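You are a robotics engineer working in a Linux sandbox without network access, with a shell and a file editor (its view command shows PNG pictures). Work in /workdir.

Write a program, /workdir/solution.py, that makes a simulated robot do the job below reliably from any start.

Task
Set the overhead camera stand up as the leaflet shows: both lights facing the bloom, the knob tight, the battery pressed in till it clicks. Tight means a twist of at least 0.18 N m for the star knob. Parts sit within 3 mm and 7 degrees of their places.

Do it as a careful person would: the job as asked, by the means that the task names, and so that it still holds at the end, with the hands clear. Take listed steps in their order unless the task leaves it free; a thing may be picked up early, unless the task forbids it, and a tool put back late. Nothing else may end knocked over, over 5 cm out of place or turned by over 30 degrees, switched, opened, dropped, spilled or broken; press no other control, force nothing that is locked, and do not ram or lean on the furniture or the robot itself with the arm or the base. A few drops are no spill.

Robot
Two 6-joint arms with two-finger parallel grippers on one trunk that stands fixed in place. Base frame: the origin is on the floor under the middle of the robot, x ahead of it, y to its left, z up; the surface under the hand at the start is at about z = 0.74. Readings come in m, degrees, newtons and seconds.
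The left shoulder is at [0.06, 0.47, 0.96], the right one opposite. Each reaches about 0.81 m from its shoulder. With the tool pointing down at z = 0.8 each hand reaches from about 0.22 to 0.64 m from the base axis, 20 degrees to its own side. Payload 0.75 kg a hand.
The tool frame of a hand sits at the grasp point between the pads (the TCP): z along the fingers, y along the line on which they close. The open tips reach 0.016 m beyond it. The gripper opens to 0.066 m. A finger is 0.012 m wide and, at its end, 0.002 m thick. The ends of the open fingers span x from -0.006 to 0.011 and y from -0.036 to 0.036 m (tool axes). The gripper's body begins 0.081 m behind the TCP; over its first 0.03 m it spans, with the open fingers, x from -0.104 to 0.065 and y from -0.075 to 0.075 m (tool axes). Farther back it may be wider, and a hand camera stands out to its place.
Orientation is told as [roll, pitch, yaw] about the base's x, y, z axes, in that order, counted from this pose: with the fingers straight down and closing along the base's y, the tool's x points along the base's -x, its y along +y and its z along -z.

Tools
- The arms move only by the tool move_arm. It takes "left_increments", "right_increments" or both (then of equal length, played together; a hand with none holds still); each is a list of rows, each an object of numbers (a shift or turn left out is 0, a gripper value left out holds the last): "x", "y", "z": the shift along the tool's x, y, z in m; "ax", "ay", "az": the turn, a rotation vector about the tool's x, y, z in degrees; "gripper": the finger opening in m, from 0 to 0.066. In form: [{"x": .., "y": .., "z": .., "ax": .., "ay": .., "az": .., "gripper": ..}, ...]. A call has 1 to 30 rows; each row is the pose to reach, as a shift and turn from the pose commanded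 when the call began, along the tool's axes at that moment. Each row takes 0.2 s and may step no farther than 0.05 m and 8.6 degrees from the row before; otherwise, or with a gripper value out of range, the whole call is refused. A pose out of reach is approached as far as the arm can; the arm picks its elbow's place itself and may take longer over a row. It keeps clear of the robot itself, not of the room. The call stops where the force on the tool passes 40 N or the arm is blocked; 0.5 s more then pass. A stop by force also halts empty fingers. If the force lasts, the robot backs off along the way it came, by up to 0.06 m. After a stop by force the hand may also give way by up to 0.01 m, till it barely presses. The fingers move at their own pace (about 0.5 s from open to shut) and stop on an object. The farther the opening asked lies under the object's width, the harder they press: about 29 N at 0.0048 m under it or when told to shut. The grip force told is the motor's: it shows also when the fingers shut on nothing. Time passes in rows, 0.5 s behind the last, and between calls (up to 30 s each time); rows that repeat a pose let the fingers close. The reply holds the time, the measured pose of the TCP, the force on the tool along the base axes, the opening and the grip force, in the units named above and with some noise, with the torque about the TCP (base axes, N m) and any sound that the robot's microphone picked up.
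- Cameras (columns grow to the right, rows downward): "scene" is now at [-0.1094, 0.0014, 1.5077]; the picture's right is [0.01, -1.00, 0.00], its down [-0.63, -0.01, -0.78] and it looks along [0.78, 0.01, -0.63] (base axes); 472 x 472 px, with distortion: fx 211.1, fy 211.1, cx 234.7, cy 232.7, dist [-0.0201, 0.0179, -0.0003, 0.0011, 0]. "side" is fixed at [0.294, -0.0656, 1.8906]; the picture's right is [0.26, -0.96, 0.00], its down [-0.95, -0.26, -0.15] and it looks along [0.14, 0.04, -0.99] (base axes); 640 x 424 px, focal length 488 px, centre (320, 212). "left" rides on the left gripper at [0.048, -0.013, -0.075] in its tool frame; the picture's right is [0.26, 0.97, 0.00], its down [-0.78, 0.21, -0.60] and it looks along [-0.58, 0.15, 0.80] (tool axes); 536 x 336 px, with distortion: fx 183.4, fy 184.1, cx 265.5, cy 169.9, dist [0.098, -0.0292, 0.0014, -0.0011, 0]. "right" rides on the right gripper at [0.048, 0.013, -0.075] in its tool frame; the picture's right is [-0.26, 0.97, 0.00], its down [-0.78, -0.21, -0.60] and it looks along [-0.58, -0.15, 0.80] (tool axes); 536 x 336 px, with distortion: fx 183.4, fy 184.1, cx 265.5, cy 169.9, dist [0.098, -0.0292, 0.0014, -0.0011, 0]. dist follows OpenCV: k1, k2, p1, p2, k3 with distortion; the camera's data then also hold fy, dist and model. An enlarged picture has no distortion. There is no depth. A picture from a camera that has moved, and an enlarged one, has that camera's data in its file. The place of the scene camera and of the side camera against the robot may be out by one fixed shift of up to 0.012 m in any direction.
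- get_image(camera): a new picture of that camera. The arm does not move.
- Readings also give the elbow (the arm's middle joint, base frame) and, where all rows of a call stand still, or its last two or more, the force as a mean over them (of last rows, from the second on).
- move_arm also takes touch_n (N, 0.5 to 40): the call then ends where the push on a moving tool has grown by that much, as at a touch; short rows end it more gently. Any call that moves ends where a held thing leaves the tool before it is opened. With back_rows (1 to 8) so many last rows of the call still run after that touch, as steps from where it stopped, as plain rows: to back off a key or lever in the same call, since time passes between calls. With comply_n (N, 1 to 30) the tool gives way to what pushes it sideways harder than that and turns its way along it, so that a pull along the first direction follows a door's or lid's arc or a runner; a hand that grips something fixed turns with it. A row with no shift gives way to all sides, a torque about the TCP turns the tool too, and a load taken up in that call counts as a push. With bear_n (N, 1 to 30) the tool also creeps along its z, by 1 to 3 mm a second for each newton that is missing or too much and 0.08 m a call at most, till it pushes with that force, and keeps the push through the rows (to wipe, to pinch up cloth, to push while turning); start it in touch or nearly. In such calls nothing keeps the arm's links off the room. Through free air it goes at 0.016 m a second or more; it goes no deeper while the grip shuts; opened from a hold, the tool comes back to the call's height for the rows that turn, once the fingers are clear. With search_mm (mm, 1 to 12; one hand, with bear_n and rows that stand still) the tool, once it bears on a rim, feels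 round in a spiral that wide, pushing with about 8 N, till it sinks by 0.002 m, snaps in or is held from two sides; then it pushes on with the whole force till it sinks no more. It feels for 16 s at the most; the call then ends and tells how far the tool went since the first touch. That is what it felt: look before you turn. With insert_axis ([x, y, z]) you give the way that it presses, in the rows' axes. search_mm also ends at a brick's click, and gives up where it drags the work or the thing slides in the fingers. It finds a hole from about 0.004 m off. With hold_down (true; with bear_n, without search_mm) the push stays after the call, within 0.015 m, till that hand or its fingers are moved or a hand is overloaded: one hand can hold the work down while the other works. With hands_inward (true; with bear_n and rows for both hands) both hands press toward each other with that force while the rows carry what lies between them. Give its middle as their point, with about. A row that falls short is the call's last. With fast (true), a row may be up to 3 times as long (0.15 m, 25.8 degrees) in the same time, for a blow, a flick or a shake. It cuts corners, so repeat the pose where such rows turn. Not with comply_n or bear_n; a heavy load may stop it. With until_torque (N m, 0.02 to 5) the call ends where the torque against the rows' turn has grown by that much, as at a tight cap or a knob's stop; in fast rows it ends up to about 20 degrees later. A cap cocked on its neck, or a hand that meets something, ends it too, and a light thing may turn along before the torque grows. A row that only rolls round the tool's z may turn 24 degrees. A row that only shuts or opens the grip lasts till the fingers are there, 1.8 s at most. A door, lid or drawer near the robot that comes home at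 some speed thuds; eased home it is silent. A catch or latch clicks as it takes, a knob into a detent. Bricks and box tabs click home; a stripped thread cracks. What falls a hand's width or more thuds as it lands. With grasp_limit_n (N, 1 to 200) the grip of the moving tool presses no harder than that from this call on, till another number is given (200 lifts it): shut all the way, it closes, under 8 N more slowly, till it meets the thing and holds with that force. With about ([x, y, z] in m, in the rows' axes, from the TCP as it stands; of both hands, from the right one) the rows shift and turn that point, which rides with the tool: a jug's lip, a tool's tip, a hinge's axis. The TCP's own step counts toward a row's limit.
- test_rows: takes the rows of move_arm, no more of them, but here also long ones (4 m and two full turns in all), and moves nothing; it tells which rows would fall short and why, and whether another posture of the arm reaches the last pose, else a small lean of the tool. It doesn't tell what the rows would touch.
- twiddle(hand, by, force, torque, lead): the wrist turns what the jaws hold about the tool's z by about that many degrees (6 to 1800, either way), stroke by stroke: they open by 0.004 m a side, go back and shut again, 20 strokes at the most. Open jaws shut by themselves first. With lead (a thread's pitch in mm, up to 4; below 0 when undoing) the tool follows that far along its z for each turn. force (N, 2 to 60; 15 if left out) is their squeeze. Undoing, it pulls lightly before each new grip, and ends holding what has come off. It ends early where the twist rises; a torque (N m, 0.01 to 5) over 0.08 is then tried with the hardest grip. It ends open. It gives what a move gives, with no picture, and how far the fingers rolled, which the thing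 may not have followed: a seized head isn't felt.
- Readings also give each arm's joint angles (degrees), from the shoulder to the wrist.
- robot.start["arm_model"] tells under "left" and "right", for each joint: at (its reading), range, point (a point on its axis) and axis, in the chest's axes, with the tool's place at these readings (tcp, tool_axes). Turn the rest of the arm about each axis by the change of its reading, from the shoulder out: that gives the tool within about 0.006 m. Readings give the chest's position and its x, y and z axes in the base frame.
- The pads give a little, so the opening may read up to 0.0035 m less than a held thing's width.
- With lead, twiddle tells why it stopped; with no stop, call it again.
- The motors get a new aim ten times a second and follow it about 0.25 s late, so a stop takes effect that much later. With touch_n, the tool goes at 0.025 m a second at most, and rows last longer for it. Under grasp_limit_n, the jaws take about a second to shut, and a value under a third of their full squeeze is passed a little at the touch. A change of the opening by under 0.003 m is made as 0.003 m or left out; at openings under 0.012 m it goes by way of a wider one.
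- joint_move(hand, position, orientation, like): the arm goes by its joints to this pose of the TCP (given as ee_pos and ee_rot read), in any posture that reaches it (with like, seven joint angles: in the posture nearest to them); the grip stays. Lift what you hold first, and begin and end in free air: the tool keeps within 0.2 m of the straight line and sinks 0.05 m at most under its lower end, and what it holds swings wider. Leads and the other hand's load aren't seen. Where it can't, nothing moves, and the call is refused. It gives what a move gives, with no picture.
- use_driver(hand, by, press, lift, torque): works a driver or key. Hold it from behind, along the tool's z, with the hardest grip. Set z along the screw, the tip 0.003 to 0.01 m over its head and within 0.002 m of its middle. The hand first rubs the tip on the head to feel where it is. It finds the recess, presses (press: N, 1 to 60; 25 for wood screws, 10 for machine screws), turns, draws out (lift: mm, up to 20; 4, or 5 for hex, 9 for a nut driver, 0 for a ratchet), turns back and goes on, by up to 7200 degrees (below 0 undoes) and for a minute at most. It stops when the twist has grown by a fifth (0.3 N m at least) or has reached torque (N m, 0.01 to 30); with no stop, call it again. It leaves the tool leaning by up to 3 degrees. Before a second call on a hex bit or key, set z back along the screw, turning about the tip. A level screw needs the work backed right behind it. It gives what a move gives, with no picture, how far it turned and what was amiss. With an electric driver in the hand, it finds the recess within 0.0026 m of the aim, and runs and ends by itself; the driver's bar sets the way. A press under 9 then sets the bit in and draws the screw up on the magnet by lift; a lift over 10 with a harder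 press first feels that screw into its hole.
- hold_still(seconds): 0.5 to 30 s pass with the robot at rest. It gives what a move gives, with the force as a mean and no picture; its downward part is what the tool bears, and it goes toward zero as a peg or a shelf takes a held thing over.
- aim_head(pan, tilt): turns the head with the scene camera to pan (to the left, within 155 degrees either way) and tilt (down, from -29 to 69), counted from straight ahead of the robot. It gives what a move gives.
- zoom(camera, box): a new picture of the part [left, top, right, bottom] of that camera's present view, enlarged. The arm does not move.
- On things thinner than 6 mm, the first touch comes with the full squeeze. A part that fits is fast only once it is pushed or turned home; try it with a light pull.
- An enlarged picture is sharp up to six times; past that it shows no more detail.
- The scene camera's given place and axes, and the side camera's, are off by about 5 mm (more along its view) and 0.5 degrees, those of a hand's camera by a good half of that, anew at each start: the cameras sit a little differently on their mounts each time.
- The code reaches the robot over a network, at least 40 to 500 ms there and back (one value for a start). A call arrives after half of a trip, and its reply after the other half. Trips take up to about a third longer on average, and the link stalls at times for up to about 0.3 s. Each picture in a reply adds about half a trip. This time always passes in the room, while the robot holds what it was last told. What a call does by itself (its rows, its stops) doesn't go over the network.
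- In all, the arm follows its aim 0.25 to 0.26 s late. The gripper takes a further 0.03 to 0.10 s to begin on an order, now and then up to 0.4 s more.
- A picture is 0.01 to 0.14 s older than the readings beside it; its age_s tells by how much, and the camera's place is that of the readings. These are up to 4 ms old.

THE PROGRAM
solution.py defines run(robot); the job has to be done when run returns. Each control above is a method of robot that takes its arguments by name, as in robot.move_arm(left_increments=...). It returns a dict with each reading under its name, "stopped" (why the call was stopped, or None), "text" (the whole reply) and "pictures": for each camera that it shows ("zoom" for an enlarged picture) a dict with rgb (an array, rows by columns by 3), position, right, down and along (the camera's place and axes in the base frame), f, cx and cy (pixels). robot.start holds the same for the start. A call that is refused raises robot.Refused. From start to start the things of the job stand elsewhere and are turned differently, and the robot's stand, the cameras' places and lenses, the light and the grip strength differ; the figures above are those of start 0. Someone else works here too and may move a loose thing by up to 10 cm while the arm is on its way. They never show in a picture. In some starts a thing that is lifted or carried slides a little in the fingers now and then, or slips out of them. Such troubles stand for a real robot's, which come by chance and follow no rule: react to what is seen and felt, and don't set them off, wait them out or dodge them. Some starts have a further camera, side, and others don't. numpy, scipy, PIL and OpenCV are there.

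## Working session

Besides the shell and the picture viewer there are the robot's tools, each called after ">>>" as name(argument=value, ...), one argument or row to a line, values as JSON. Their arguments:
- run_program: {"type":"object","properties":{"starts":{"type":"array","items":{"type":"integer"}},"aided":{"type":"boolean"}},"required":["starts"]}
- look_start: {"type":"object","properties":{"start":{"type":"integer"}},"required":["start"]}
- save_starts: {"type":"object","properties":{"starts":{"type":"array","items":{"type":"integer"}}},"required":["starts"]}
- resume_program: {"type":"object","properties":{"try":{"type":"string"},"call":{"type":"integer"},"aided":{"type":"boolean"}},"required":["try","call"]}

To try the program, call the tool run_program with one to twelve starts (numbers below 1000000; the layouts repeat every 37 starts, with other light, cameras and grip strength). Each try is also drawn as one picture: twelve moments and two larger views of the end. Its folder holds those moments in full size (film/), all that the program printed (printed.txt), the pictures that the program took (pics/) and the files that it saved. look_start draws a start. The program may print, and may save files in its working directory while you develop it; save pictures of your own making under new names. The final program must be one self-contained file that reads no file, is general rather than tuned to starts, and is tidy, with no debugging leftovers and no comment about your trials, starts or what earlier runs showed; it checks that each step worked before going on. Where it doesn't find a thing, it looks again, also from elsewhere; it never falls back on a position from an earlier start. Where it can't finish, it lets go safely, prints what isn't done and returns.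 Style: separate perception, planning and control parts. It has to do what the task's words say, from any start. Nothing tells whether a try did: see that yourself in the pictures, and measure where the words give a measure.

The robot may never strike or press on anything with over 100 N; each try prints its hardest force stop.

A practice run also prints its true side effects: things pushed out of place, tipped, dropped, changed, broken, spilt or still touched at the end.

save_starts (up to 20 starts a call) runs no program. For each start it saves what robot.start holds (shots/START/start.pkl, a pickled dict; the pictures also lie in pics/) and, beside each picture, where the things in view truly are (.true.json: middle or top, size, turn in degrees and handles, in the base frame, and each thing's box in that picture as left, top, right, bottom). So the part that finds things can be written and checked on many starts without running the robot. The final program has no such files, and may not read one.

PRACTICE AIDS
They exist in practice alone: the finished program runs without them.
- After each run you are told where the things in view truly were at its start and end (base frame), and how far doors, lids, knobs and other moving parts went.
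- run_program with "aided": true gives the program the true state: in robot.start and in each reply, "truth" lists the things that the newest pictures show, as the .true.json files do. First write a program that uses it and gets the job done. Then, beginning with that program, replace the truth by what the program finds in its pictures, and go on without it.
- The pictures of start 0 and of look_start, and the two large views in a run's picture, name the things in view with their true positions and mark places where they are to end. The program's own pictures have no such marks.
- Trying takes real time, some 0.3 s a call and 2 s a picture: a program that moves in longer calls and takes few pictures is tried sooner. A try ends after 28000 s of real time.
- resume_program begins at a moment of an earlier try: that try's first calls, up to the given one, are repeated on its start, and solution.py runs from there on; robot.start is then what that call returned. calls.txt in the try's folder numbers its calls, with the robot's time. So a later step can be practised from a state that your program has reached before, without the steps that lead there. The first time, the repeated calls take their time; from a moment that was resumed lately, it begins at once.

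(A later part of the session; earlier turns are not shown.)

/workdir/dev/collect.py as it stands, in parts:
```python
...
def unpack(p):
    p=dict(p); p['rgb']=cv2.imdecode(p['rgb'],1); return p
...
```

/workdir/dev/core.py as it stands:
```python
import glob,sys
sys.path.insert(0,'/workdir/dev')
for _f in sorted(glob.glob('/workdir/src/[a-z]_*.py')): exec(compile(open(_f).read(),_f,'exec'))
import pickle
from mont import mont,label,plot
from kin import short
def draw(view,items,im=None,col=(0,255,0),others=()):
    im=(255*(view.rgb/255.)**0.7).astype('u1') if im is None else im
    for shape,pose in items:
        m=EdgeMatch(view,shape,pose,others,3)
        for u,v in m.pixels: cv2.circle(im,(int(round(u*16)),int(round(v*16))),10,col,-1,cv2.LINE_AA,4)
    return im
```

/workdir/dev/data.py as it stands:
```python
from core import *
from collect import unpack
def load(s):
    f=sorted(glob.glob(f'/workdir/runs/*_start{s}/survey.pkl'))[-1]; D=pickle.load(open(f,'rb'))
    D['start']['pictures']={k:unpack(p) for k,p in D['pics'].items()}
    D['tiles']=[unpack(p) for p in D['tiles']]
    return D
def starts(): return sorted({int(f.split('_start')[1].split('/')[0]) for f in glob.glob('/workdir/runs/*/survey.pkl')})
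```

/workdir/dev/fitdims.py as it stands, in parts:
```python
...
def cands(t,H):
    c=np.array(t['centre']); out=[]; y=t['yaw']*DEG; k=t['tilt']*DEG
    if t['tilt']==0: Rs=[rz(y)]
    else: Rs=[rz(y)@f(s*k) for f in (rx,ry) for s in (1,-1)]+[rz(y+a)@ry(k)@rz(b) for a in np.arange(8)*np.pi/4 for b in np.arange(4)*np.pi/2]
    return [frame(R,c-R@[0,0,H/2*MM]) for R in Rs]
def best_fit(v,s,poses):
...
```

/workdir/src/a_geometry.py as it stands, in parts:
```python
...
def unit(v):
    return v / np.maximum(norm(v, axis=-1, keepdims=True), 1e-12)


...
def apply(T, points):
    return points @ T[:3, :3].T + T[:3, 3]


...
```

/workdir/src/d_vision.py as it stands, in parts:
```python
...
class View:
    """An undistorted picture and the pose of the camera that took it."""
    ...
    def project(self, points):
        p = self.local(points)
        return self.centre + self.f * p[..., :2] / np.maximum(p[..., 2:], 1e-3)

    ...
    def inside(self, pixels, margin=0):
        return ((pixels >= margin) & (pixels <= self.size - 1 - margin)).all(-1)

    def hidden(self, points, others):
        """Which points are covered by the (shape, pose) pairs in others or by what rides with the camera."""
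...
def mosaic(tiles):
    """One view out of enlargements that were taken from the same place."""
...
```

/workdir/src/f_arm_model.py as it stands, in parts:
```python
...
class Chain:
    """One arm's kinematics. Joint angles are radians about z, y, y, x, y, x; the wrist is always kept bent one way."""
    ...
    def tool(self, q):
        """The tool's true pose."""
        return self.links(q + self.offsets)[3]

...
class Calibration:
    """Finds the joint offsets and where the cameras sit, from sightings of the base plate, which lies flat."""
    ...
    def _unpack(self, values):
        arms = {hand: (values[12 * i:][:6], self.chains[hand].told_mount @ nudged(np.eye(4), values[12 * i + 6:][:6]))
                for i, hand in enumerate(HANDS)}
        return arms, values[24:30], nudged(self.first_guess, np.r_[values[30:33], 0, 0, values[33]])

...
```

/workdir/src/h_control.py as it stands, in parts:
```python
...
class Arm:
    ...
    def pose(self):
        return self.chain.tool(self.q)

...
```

View /tmp/a.png

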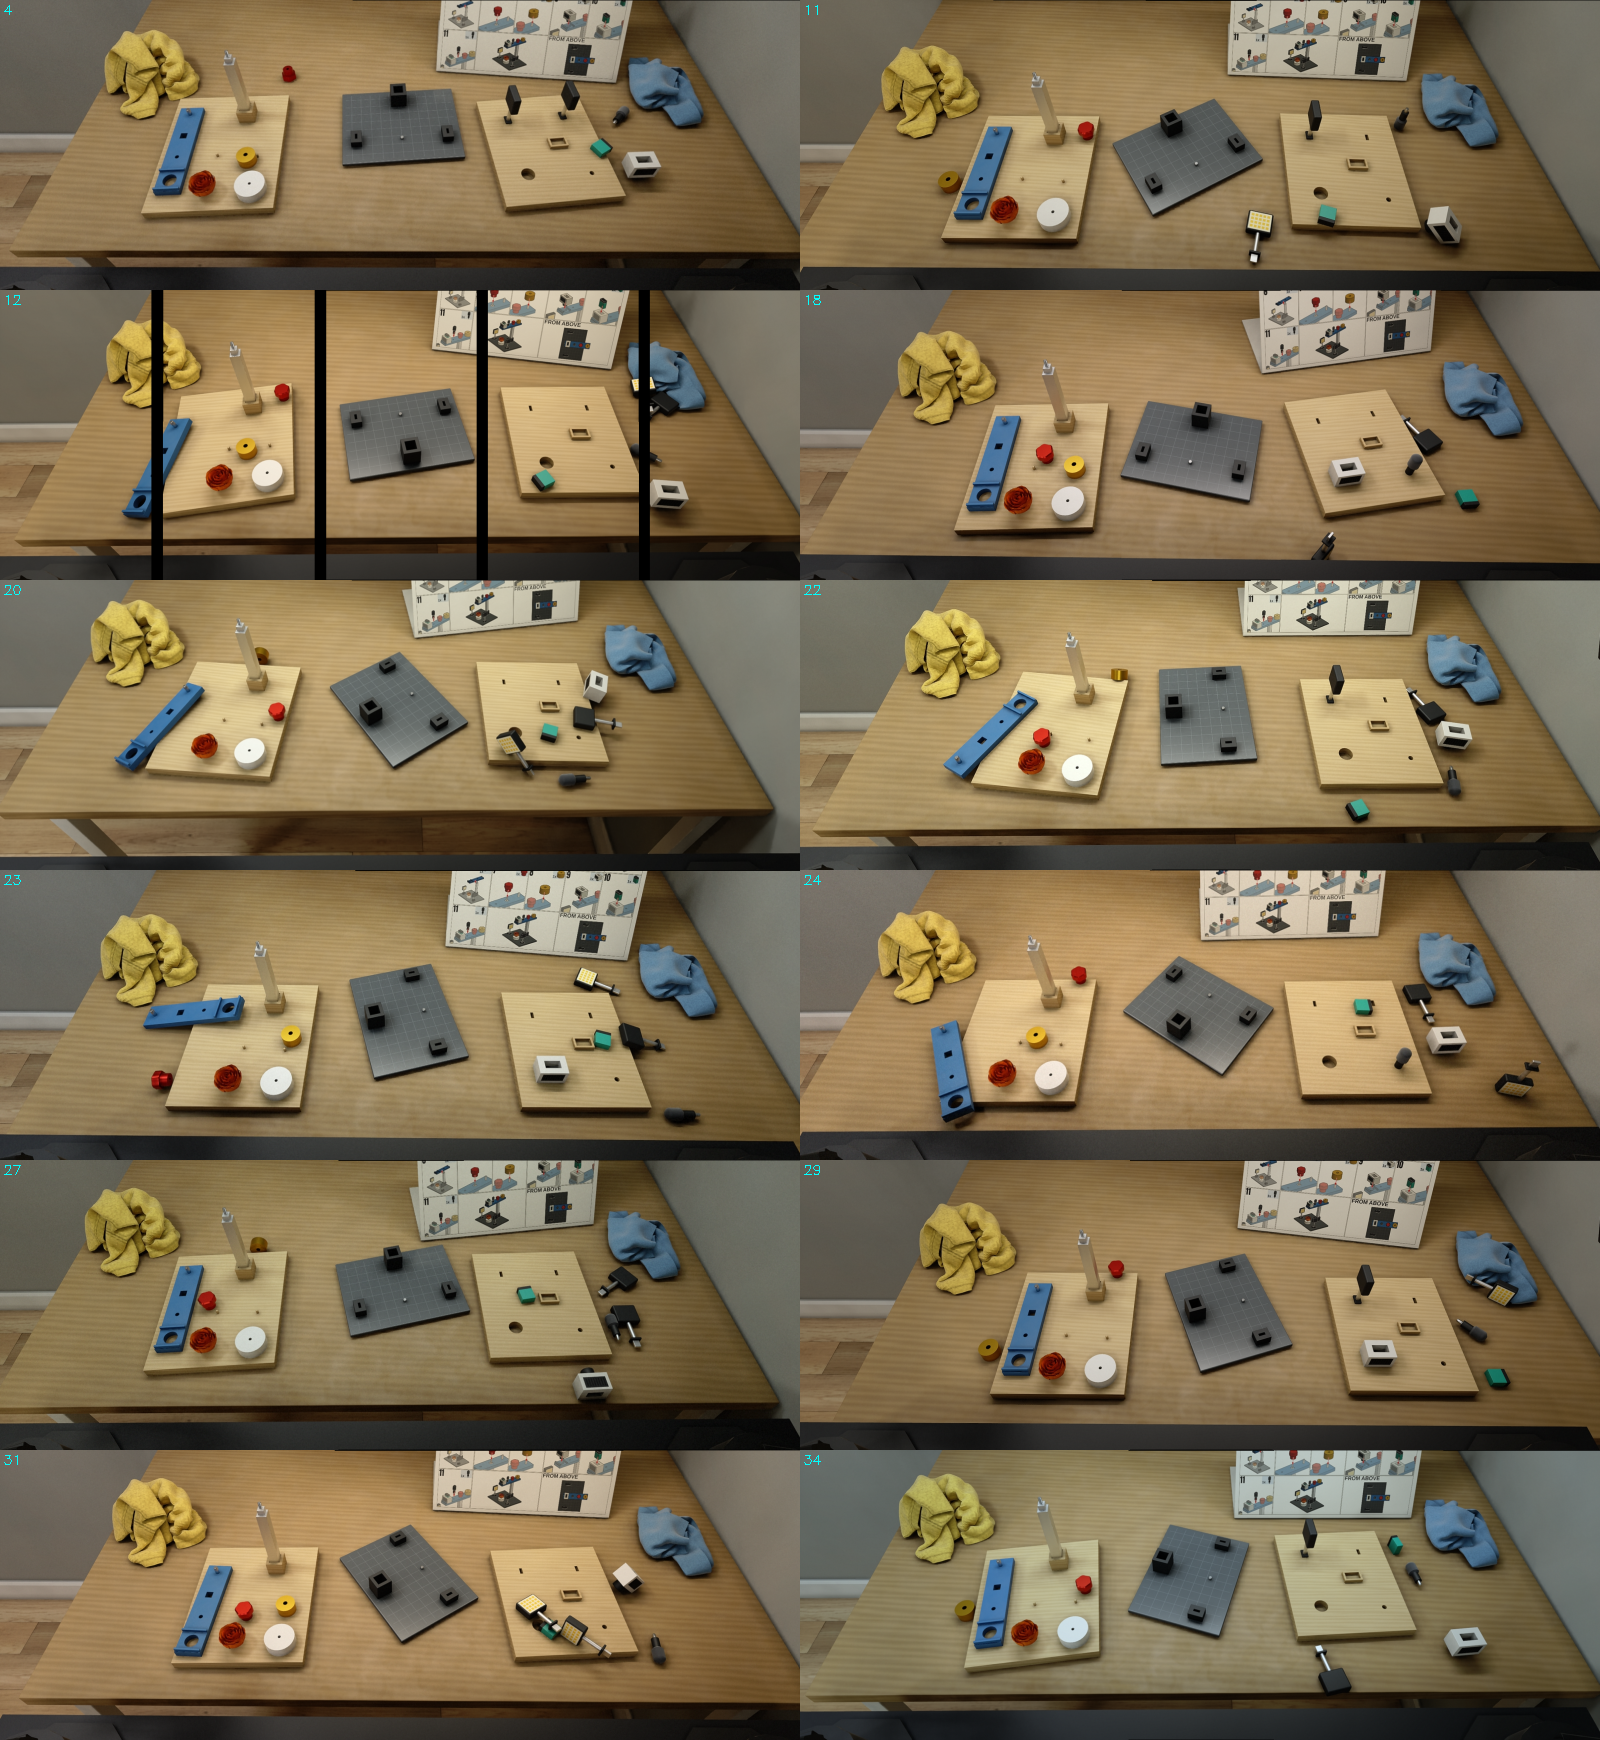

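```bash
cd /workdir && cat > dev/colstat.py <<'E'
from data import *
import fitdims
LONG=dict(base='base',plinth='plinth',bloom='bloom',light='light',col='column',boom='boom',knob='knob',cw='counterweight',cam='camera',bat='battery',mic='microphone',B1='parts board',B2='gear board')
def feats(rgb):
    L=np.log(cv2.GaussianBlur(rgb.astype('f4'),(0,0),1)+8); F=np.dstack([L[...,0]-L[...,1],L[...,2]-L[...,1],L[...,1]])
    s=F[::4,::4].reshape(-1,3); m=(abs(s[:,0]-0.18)<0.14)&(abs(s[:,1]+0.38)<0.2)&(s[:,2]>3.8)
    return F,np.median(s[m],0),m.mean()
def chains_of(D):
    ch={h:Chain(D['start'],h) for h in HANDS}; cal=Calibration(ch,np.eye(4)); cal.values=D['values']
    for h,(o,m) in cal._unpack(cal.values)[0].items(): ch[h].offsets,ch[h].mount=o,m
    return ch
if __name__=='__main__':
  S={}; W={'scene':[],'hand':[]}
  for s in starts():
    D=load(s); ch=chains_of(D); V=mosaic([View.of(t) for t in D['tiles']]); F,w,fr=feats(V.rgb); W['scene'].append(w)
    jobs=[('scene',V,F,w,t) for t in D['truth'] if t['name'] in short]
    for i,h,q,p,_ in D['looks']:
        v=View.of(unpack(p)); v.pose=ch[h].tool(q)@ch[h].mount; f,w2,fr=feats(v.rgb); W['hand'].append(w2); jobs.append(('hand',v,f,w2,D['truth'][i]))
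    for src,v,f,w,t in jobs:
        sh=KINDS[LONG[short[t['name']]]].shape
        if t['tilt'] not in (0,90): continue
        C=fitdims.cands(t,sh.high[2]/MM)[:5]
        if src=='scene':
            uv=v.project(np.array(t['centre'])); r=int(sh.radius*1300+60); a=np.maximum(uv.astype(int)-r,0); vv=View(v.rgb[a[1]:a[1]+2*r,a[0]:a[0]+2*r],v.f,*(v.centre+0.5-a),v.pose)
        else: vv=v
        fit=fitdims.best_fit(vv,sh,C)
        if not fit or fit.support<0.45: continue
        X=apply(fit.pose,sh.skin); n=sh.skin_normals@fit.pose[:3,:3].T; c=(n*unit(v.eye-X)).sum(1); uv=v.project(X)
        ok=(c>0.35)&v.inside(uv,2); ok[ok]=~v.hidden(X[ok],[(sh,fit.pose)]); uv=uv[ok].round().astype(int)
        for col,x in zip(sh.skin_colours[ok],f[uv[:,1],uv[:,0]]-w): S.setdefault((col,short[t['name']] if col in('dark','white') else '',src),[]).append(x)
  np.set_printoptions(precision=2,suppress=True,linewidth=200)
  for k in W: print(k,np.percentile(W[k],(0,50,100),axis=0).T.ravel())
  for k in sorted(S): 
    P=np.percentile(S[k],(10,30,50,70,90),axis=0); print(' '.join(k).ljust(18),str(len(S[k])).rjust(5),P[:,0],P[:,1],P[:,2])
E
cd dev && time python3 colstat.py
```

```text
scene [ 0.09  0.17  0.21 -0.39 -0.36 -0.3   4.79  4.88  5.04]
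hand [ 0.1   0.16  0.3  -0.5  -0.34 -0.26  4.5   4.99  5.31]
blue  hand          4549 [-0.62 -0.53 -0.49 -0.46 -0.41] [0.53 0.55 0.57 0.59 0.63] [-0.59 -0.18 -0.11 -0.07 -0.02]
blue  scene         2971 [-0.67 -0.62 -0.6  -0.57 -0.38] [0.5  0.62 0.64 0.65 0.7 ] [-0.92 -0.27 -0.06 -0.03 -0.  ]
board  scene         415 [-0.05 -0.04 -0.04 -0.03 -0.01] [-0.01  0.04  0.05  0.07  0.08] [-0.75  0.2   0.25  0.29  0.34]
brass  hand         2695 [-0.04  0.02  0.14  0.25  0.41] [-1.44 -1.31 -0.91 -0.64 -0.26] [-1.09 -0.63 -0.43  0.16  0.36]
brass  scene        2371 [-0.    0.05  0.11  0.27  0.42] [-1.53 -1.24 -0.99 -0.84 -0.6 ] [-1.06 -0.51 -0.22  0.17  0.36]
dark base scene      536 [-0.21 -0.19 -0.18 -0.17 -0.14] [0.29 0.31 0.32 0.34 0.37] [-2.29 -1.96 -1.15 -0.63 -0.5 ]
dark bat hand        588 [-0.19 -0.15 -0.13 -0.09  0.03] [0.02 0.2  0.25 0.28 0.31] [-2.21 -1.47 -0.99 -0.77 -0.62]
dark bat scene       575 [-0.46 -0.17 -0.11 -0.05  0.01] [-0.02  0.13  0.21  0.26  0.31] [-2.17 -1.78 -1.18 -0.83 -0.44]
dark cam hand        186 [-0.23 -0.19 -0.18 -0.12 -0.08] [0.23 0.28 0.31 0.35 0.4 ] [-2.03 -1.71 -1.27 -0.83  0.  ]
dark cam scene       330 [-0.17 -0.12 -0.1  -0.08 -0.04] [0.15 0.2  0.23 0.26 0.32] [-2.32 -2.21 -1.88 -1.27 -0.55]
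dark light hand     1974 [-0.18 -0.15 -0.13 -0.06  0.03] [0.01 0.16 0.26 0.28 0.32] [-1.95 -1.51 -0.9  -0.67 -0.49]
dark light scene    1883 [-0.19 -0.17 -0.14 -0.06 -0.01] [0.06 0.16 0.27 0.3  0.33] [-1.97 -1.35 -1.12 -0.86 -0.57]
dark mic hand        469 [-0.15 -0.13 -0.08 -0.02  0.03] [0.01 0.11 0.19 0.27 0.32] [-2.06 -1.39 -0.96 -0.71 -0.33]
dark mic scene       271 [-0.18 -0.14 -0.12 -0.08 -0.  ] [0.08 0.2  0.27 0.3  0.35] [-1.86 -1.16 -0.97 -0.68 -0.4 ]
hollow  hand         336 [-0.18 -0.16 -0.13 -0.11 -0.09] [0.14 0.21 0.24 0.28 0.33] [-1.39 -0.78 -0.46 -0.24 -0.  ]
hollow  scene        189 [-0.16 -0.15 -0.14 -0.13 -0.11] [0.18 0.22 0.25 0.26 0.29] [-1.73 -0.92 -0.57 -0.38 -0.1 ]
led  hand            853 [-0.15 -0.05 -0.01  0.04  0.15] [-1.17 -0.36 -0.1  -0.02  0.26] [-0.84 -0.3  -0.2  -0.09  0.61]
led  scene           339 [-0.14 -0.11 -0.08 -0.06  0.02] [-0.48 -0.19 -0.02  0.09  0.19] [-0.11  0.05  0.17  0.49  0.53]
mirror  hand        2646 [-0.06 -0.03 -0.02 -0.01  0.  ] [-0.04 -0.02  0.    0.03  0.15] [-0.24 -0.14 -0.09 -0.06  0.01]
mirror  scene       1651 [-0.05 -0.03 -0.02 -0.01  0.07] [-0.2  -0.    0.03  0.06  0.11] [-0.26 -0.06  0.01  0.06  0.12]
petal  hand         2440 [0.65 1.   1.28 1.52 1.76] [-1.27 -0.94 -0.63 -0.36 -0.02] [-2.46 -1.98 -1.59 -1.15 -0.67]
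petal  scene        2248 [0.68 0.94 1.14 1.32 1.51] [-1.06 -0.79 -0.52 -0.31 -0.03] [-2.02 -1.7  -1.38 -1.05 -0.72]
plate  scene        4788 [-0.22 -0.22 -0.21 -0.2  -0.18] [0.32 0.34 0.35 0.36 0.37] [-0.49 -0.26 -0.23 -0.19 -0.11]
red  hand           1971 [0.75 0.99 1.14 1.38 1.71] [-0.32 -0.09 -0.04  0.02  0.12] [-2.05 -1.62 -1.11 -0.84 -0.5 ]
red  scene          1862 [0.89 1.23 1.41 1.56 1.78] [-0.24 -0.09 -0.02  0.01  0.07] [-2.16 -1.8  -1.47 -1.14 -0.86]
stalk  hand            1 [0.69 0.69 0.69 0.69 0.69] [-1.38 -1.38 -1.38 -1.38 -1.38] [-0.63 -0.63 -0.63 -0.63 -0.63]
stalk  scene           4 [0.21 0.28 0.35 0.43 0.58] [-0.44 -0.34 -0.29 -0.25 -0.22] [-0.72 -0.71 -0.64 -0.56 -0.45]
steel  hand          842 [-0.18 -0.15 -0.13 -0.07  0.03] [-0.1   0.18  0.27  0.31  0.36] [-0.66 -0.27 -0.08  0.1   0.45]
steel  scene         684 [-0.18 -0.16 -0.13 -0.05 -0.01] [-0.01  0.12  0.27  0.32  0.35] [-0.58 -0.19 -0.02  0.1   0.36]
teal  hand          1971 [-1.39 -0.97 -0.81 -0.73 -0.58] [-0.05  0.18  0.19  0.2   0.24] [-0.8  -0.03  0.03  0.08  0.3 ]
teal  scene         1757 [-1.48 -1.28 -1.13 -0.9  -0.16] [-0.05  0.12  0.2   0.22  0.24] [-0.64 -0.22  0.11  0.19  0.26]
white cam hand      1305 [-0.2  -0.18 -0.16 -0.13 -0.08] [0.18 0.28 0.29 0.34 0.37] [-0.2   0.31  0.5   0.58  0.62]
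white cam scene     1414 [-0.16 -0.16 -0.13 -0.11 -0.09] [0.2  0.24 0.27 0.29 0.31] [-0.75 -0.19  0.14  0.35  0.48]
white plinth hand   4718 [-0.16 -0.15 -0.14 -0.13 -0.08] [0.2  0.27 0.29 0.31 0.33] [0.05 0.42 0.46 0.49 0.53]
white plinth scene  2790 [-0.17 -0.17 -0.16 -0.15 -0.09] [0.19 0.3  0.32 0.33 0.34] [-0.11  0.46  0.54  0.55  0.57]
real	0m34.940s
user	0m35.337s
sys	0m0.540s
```

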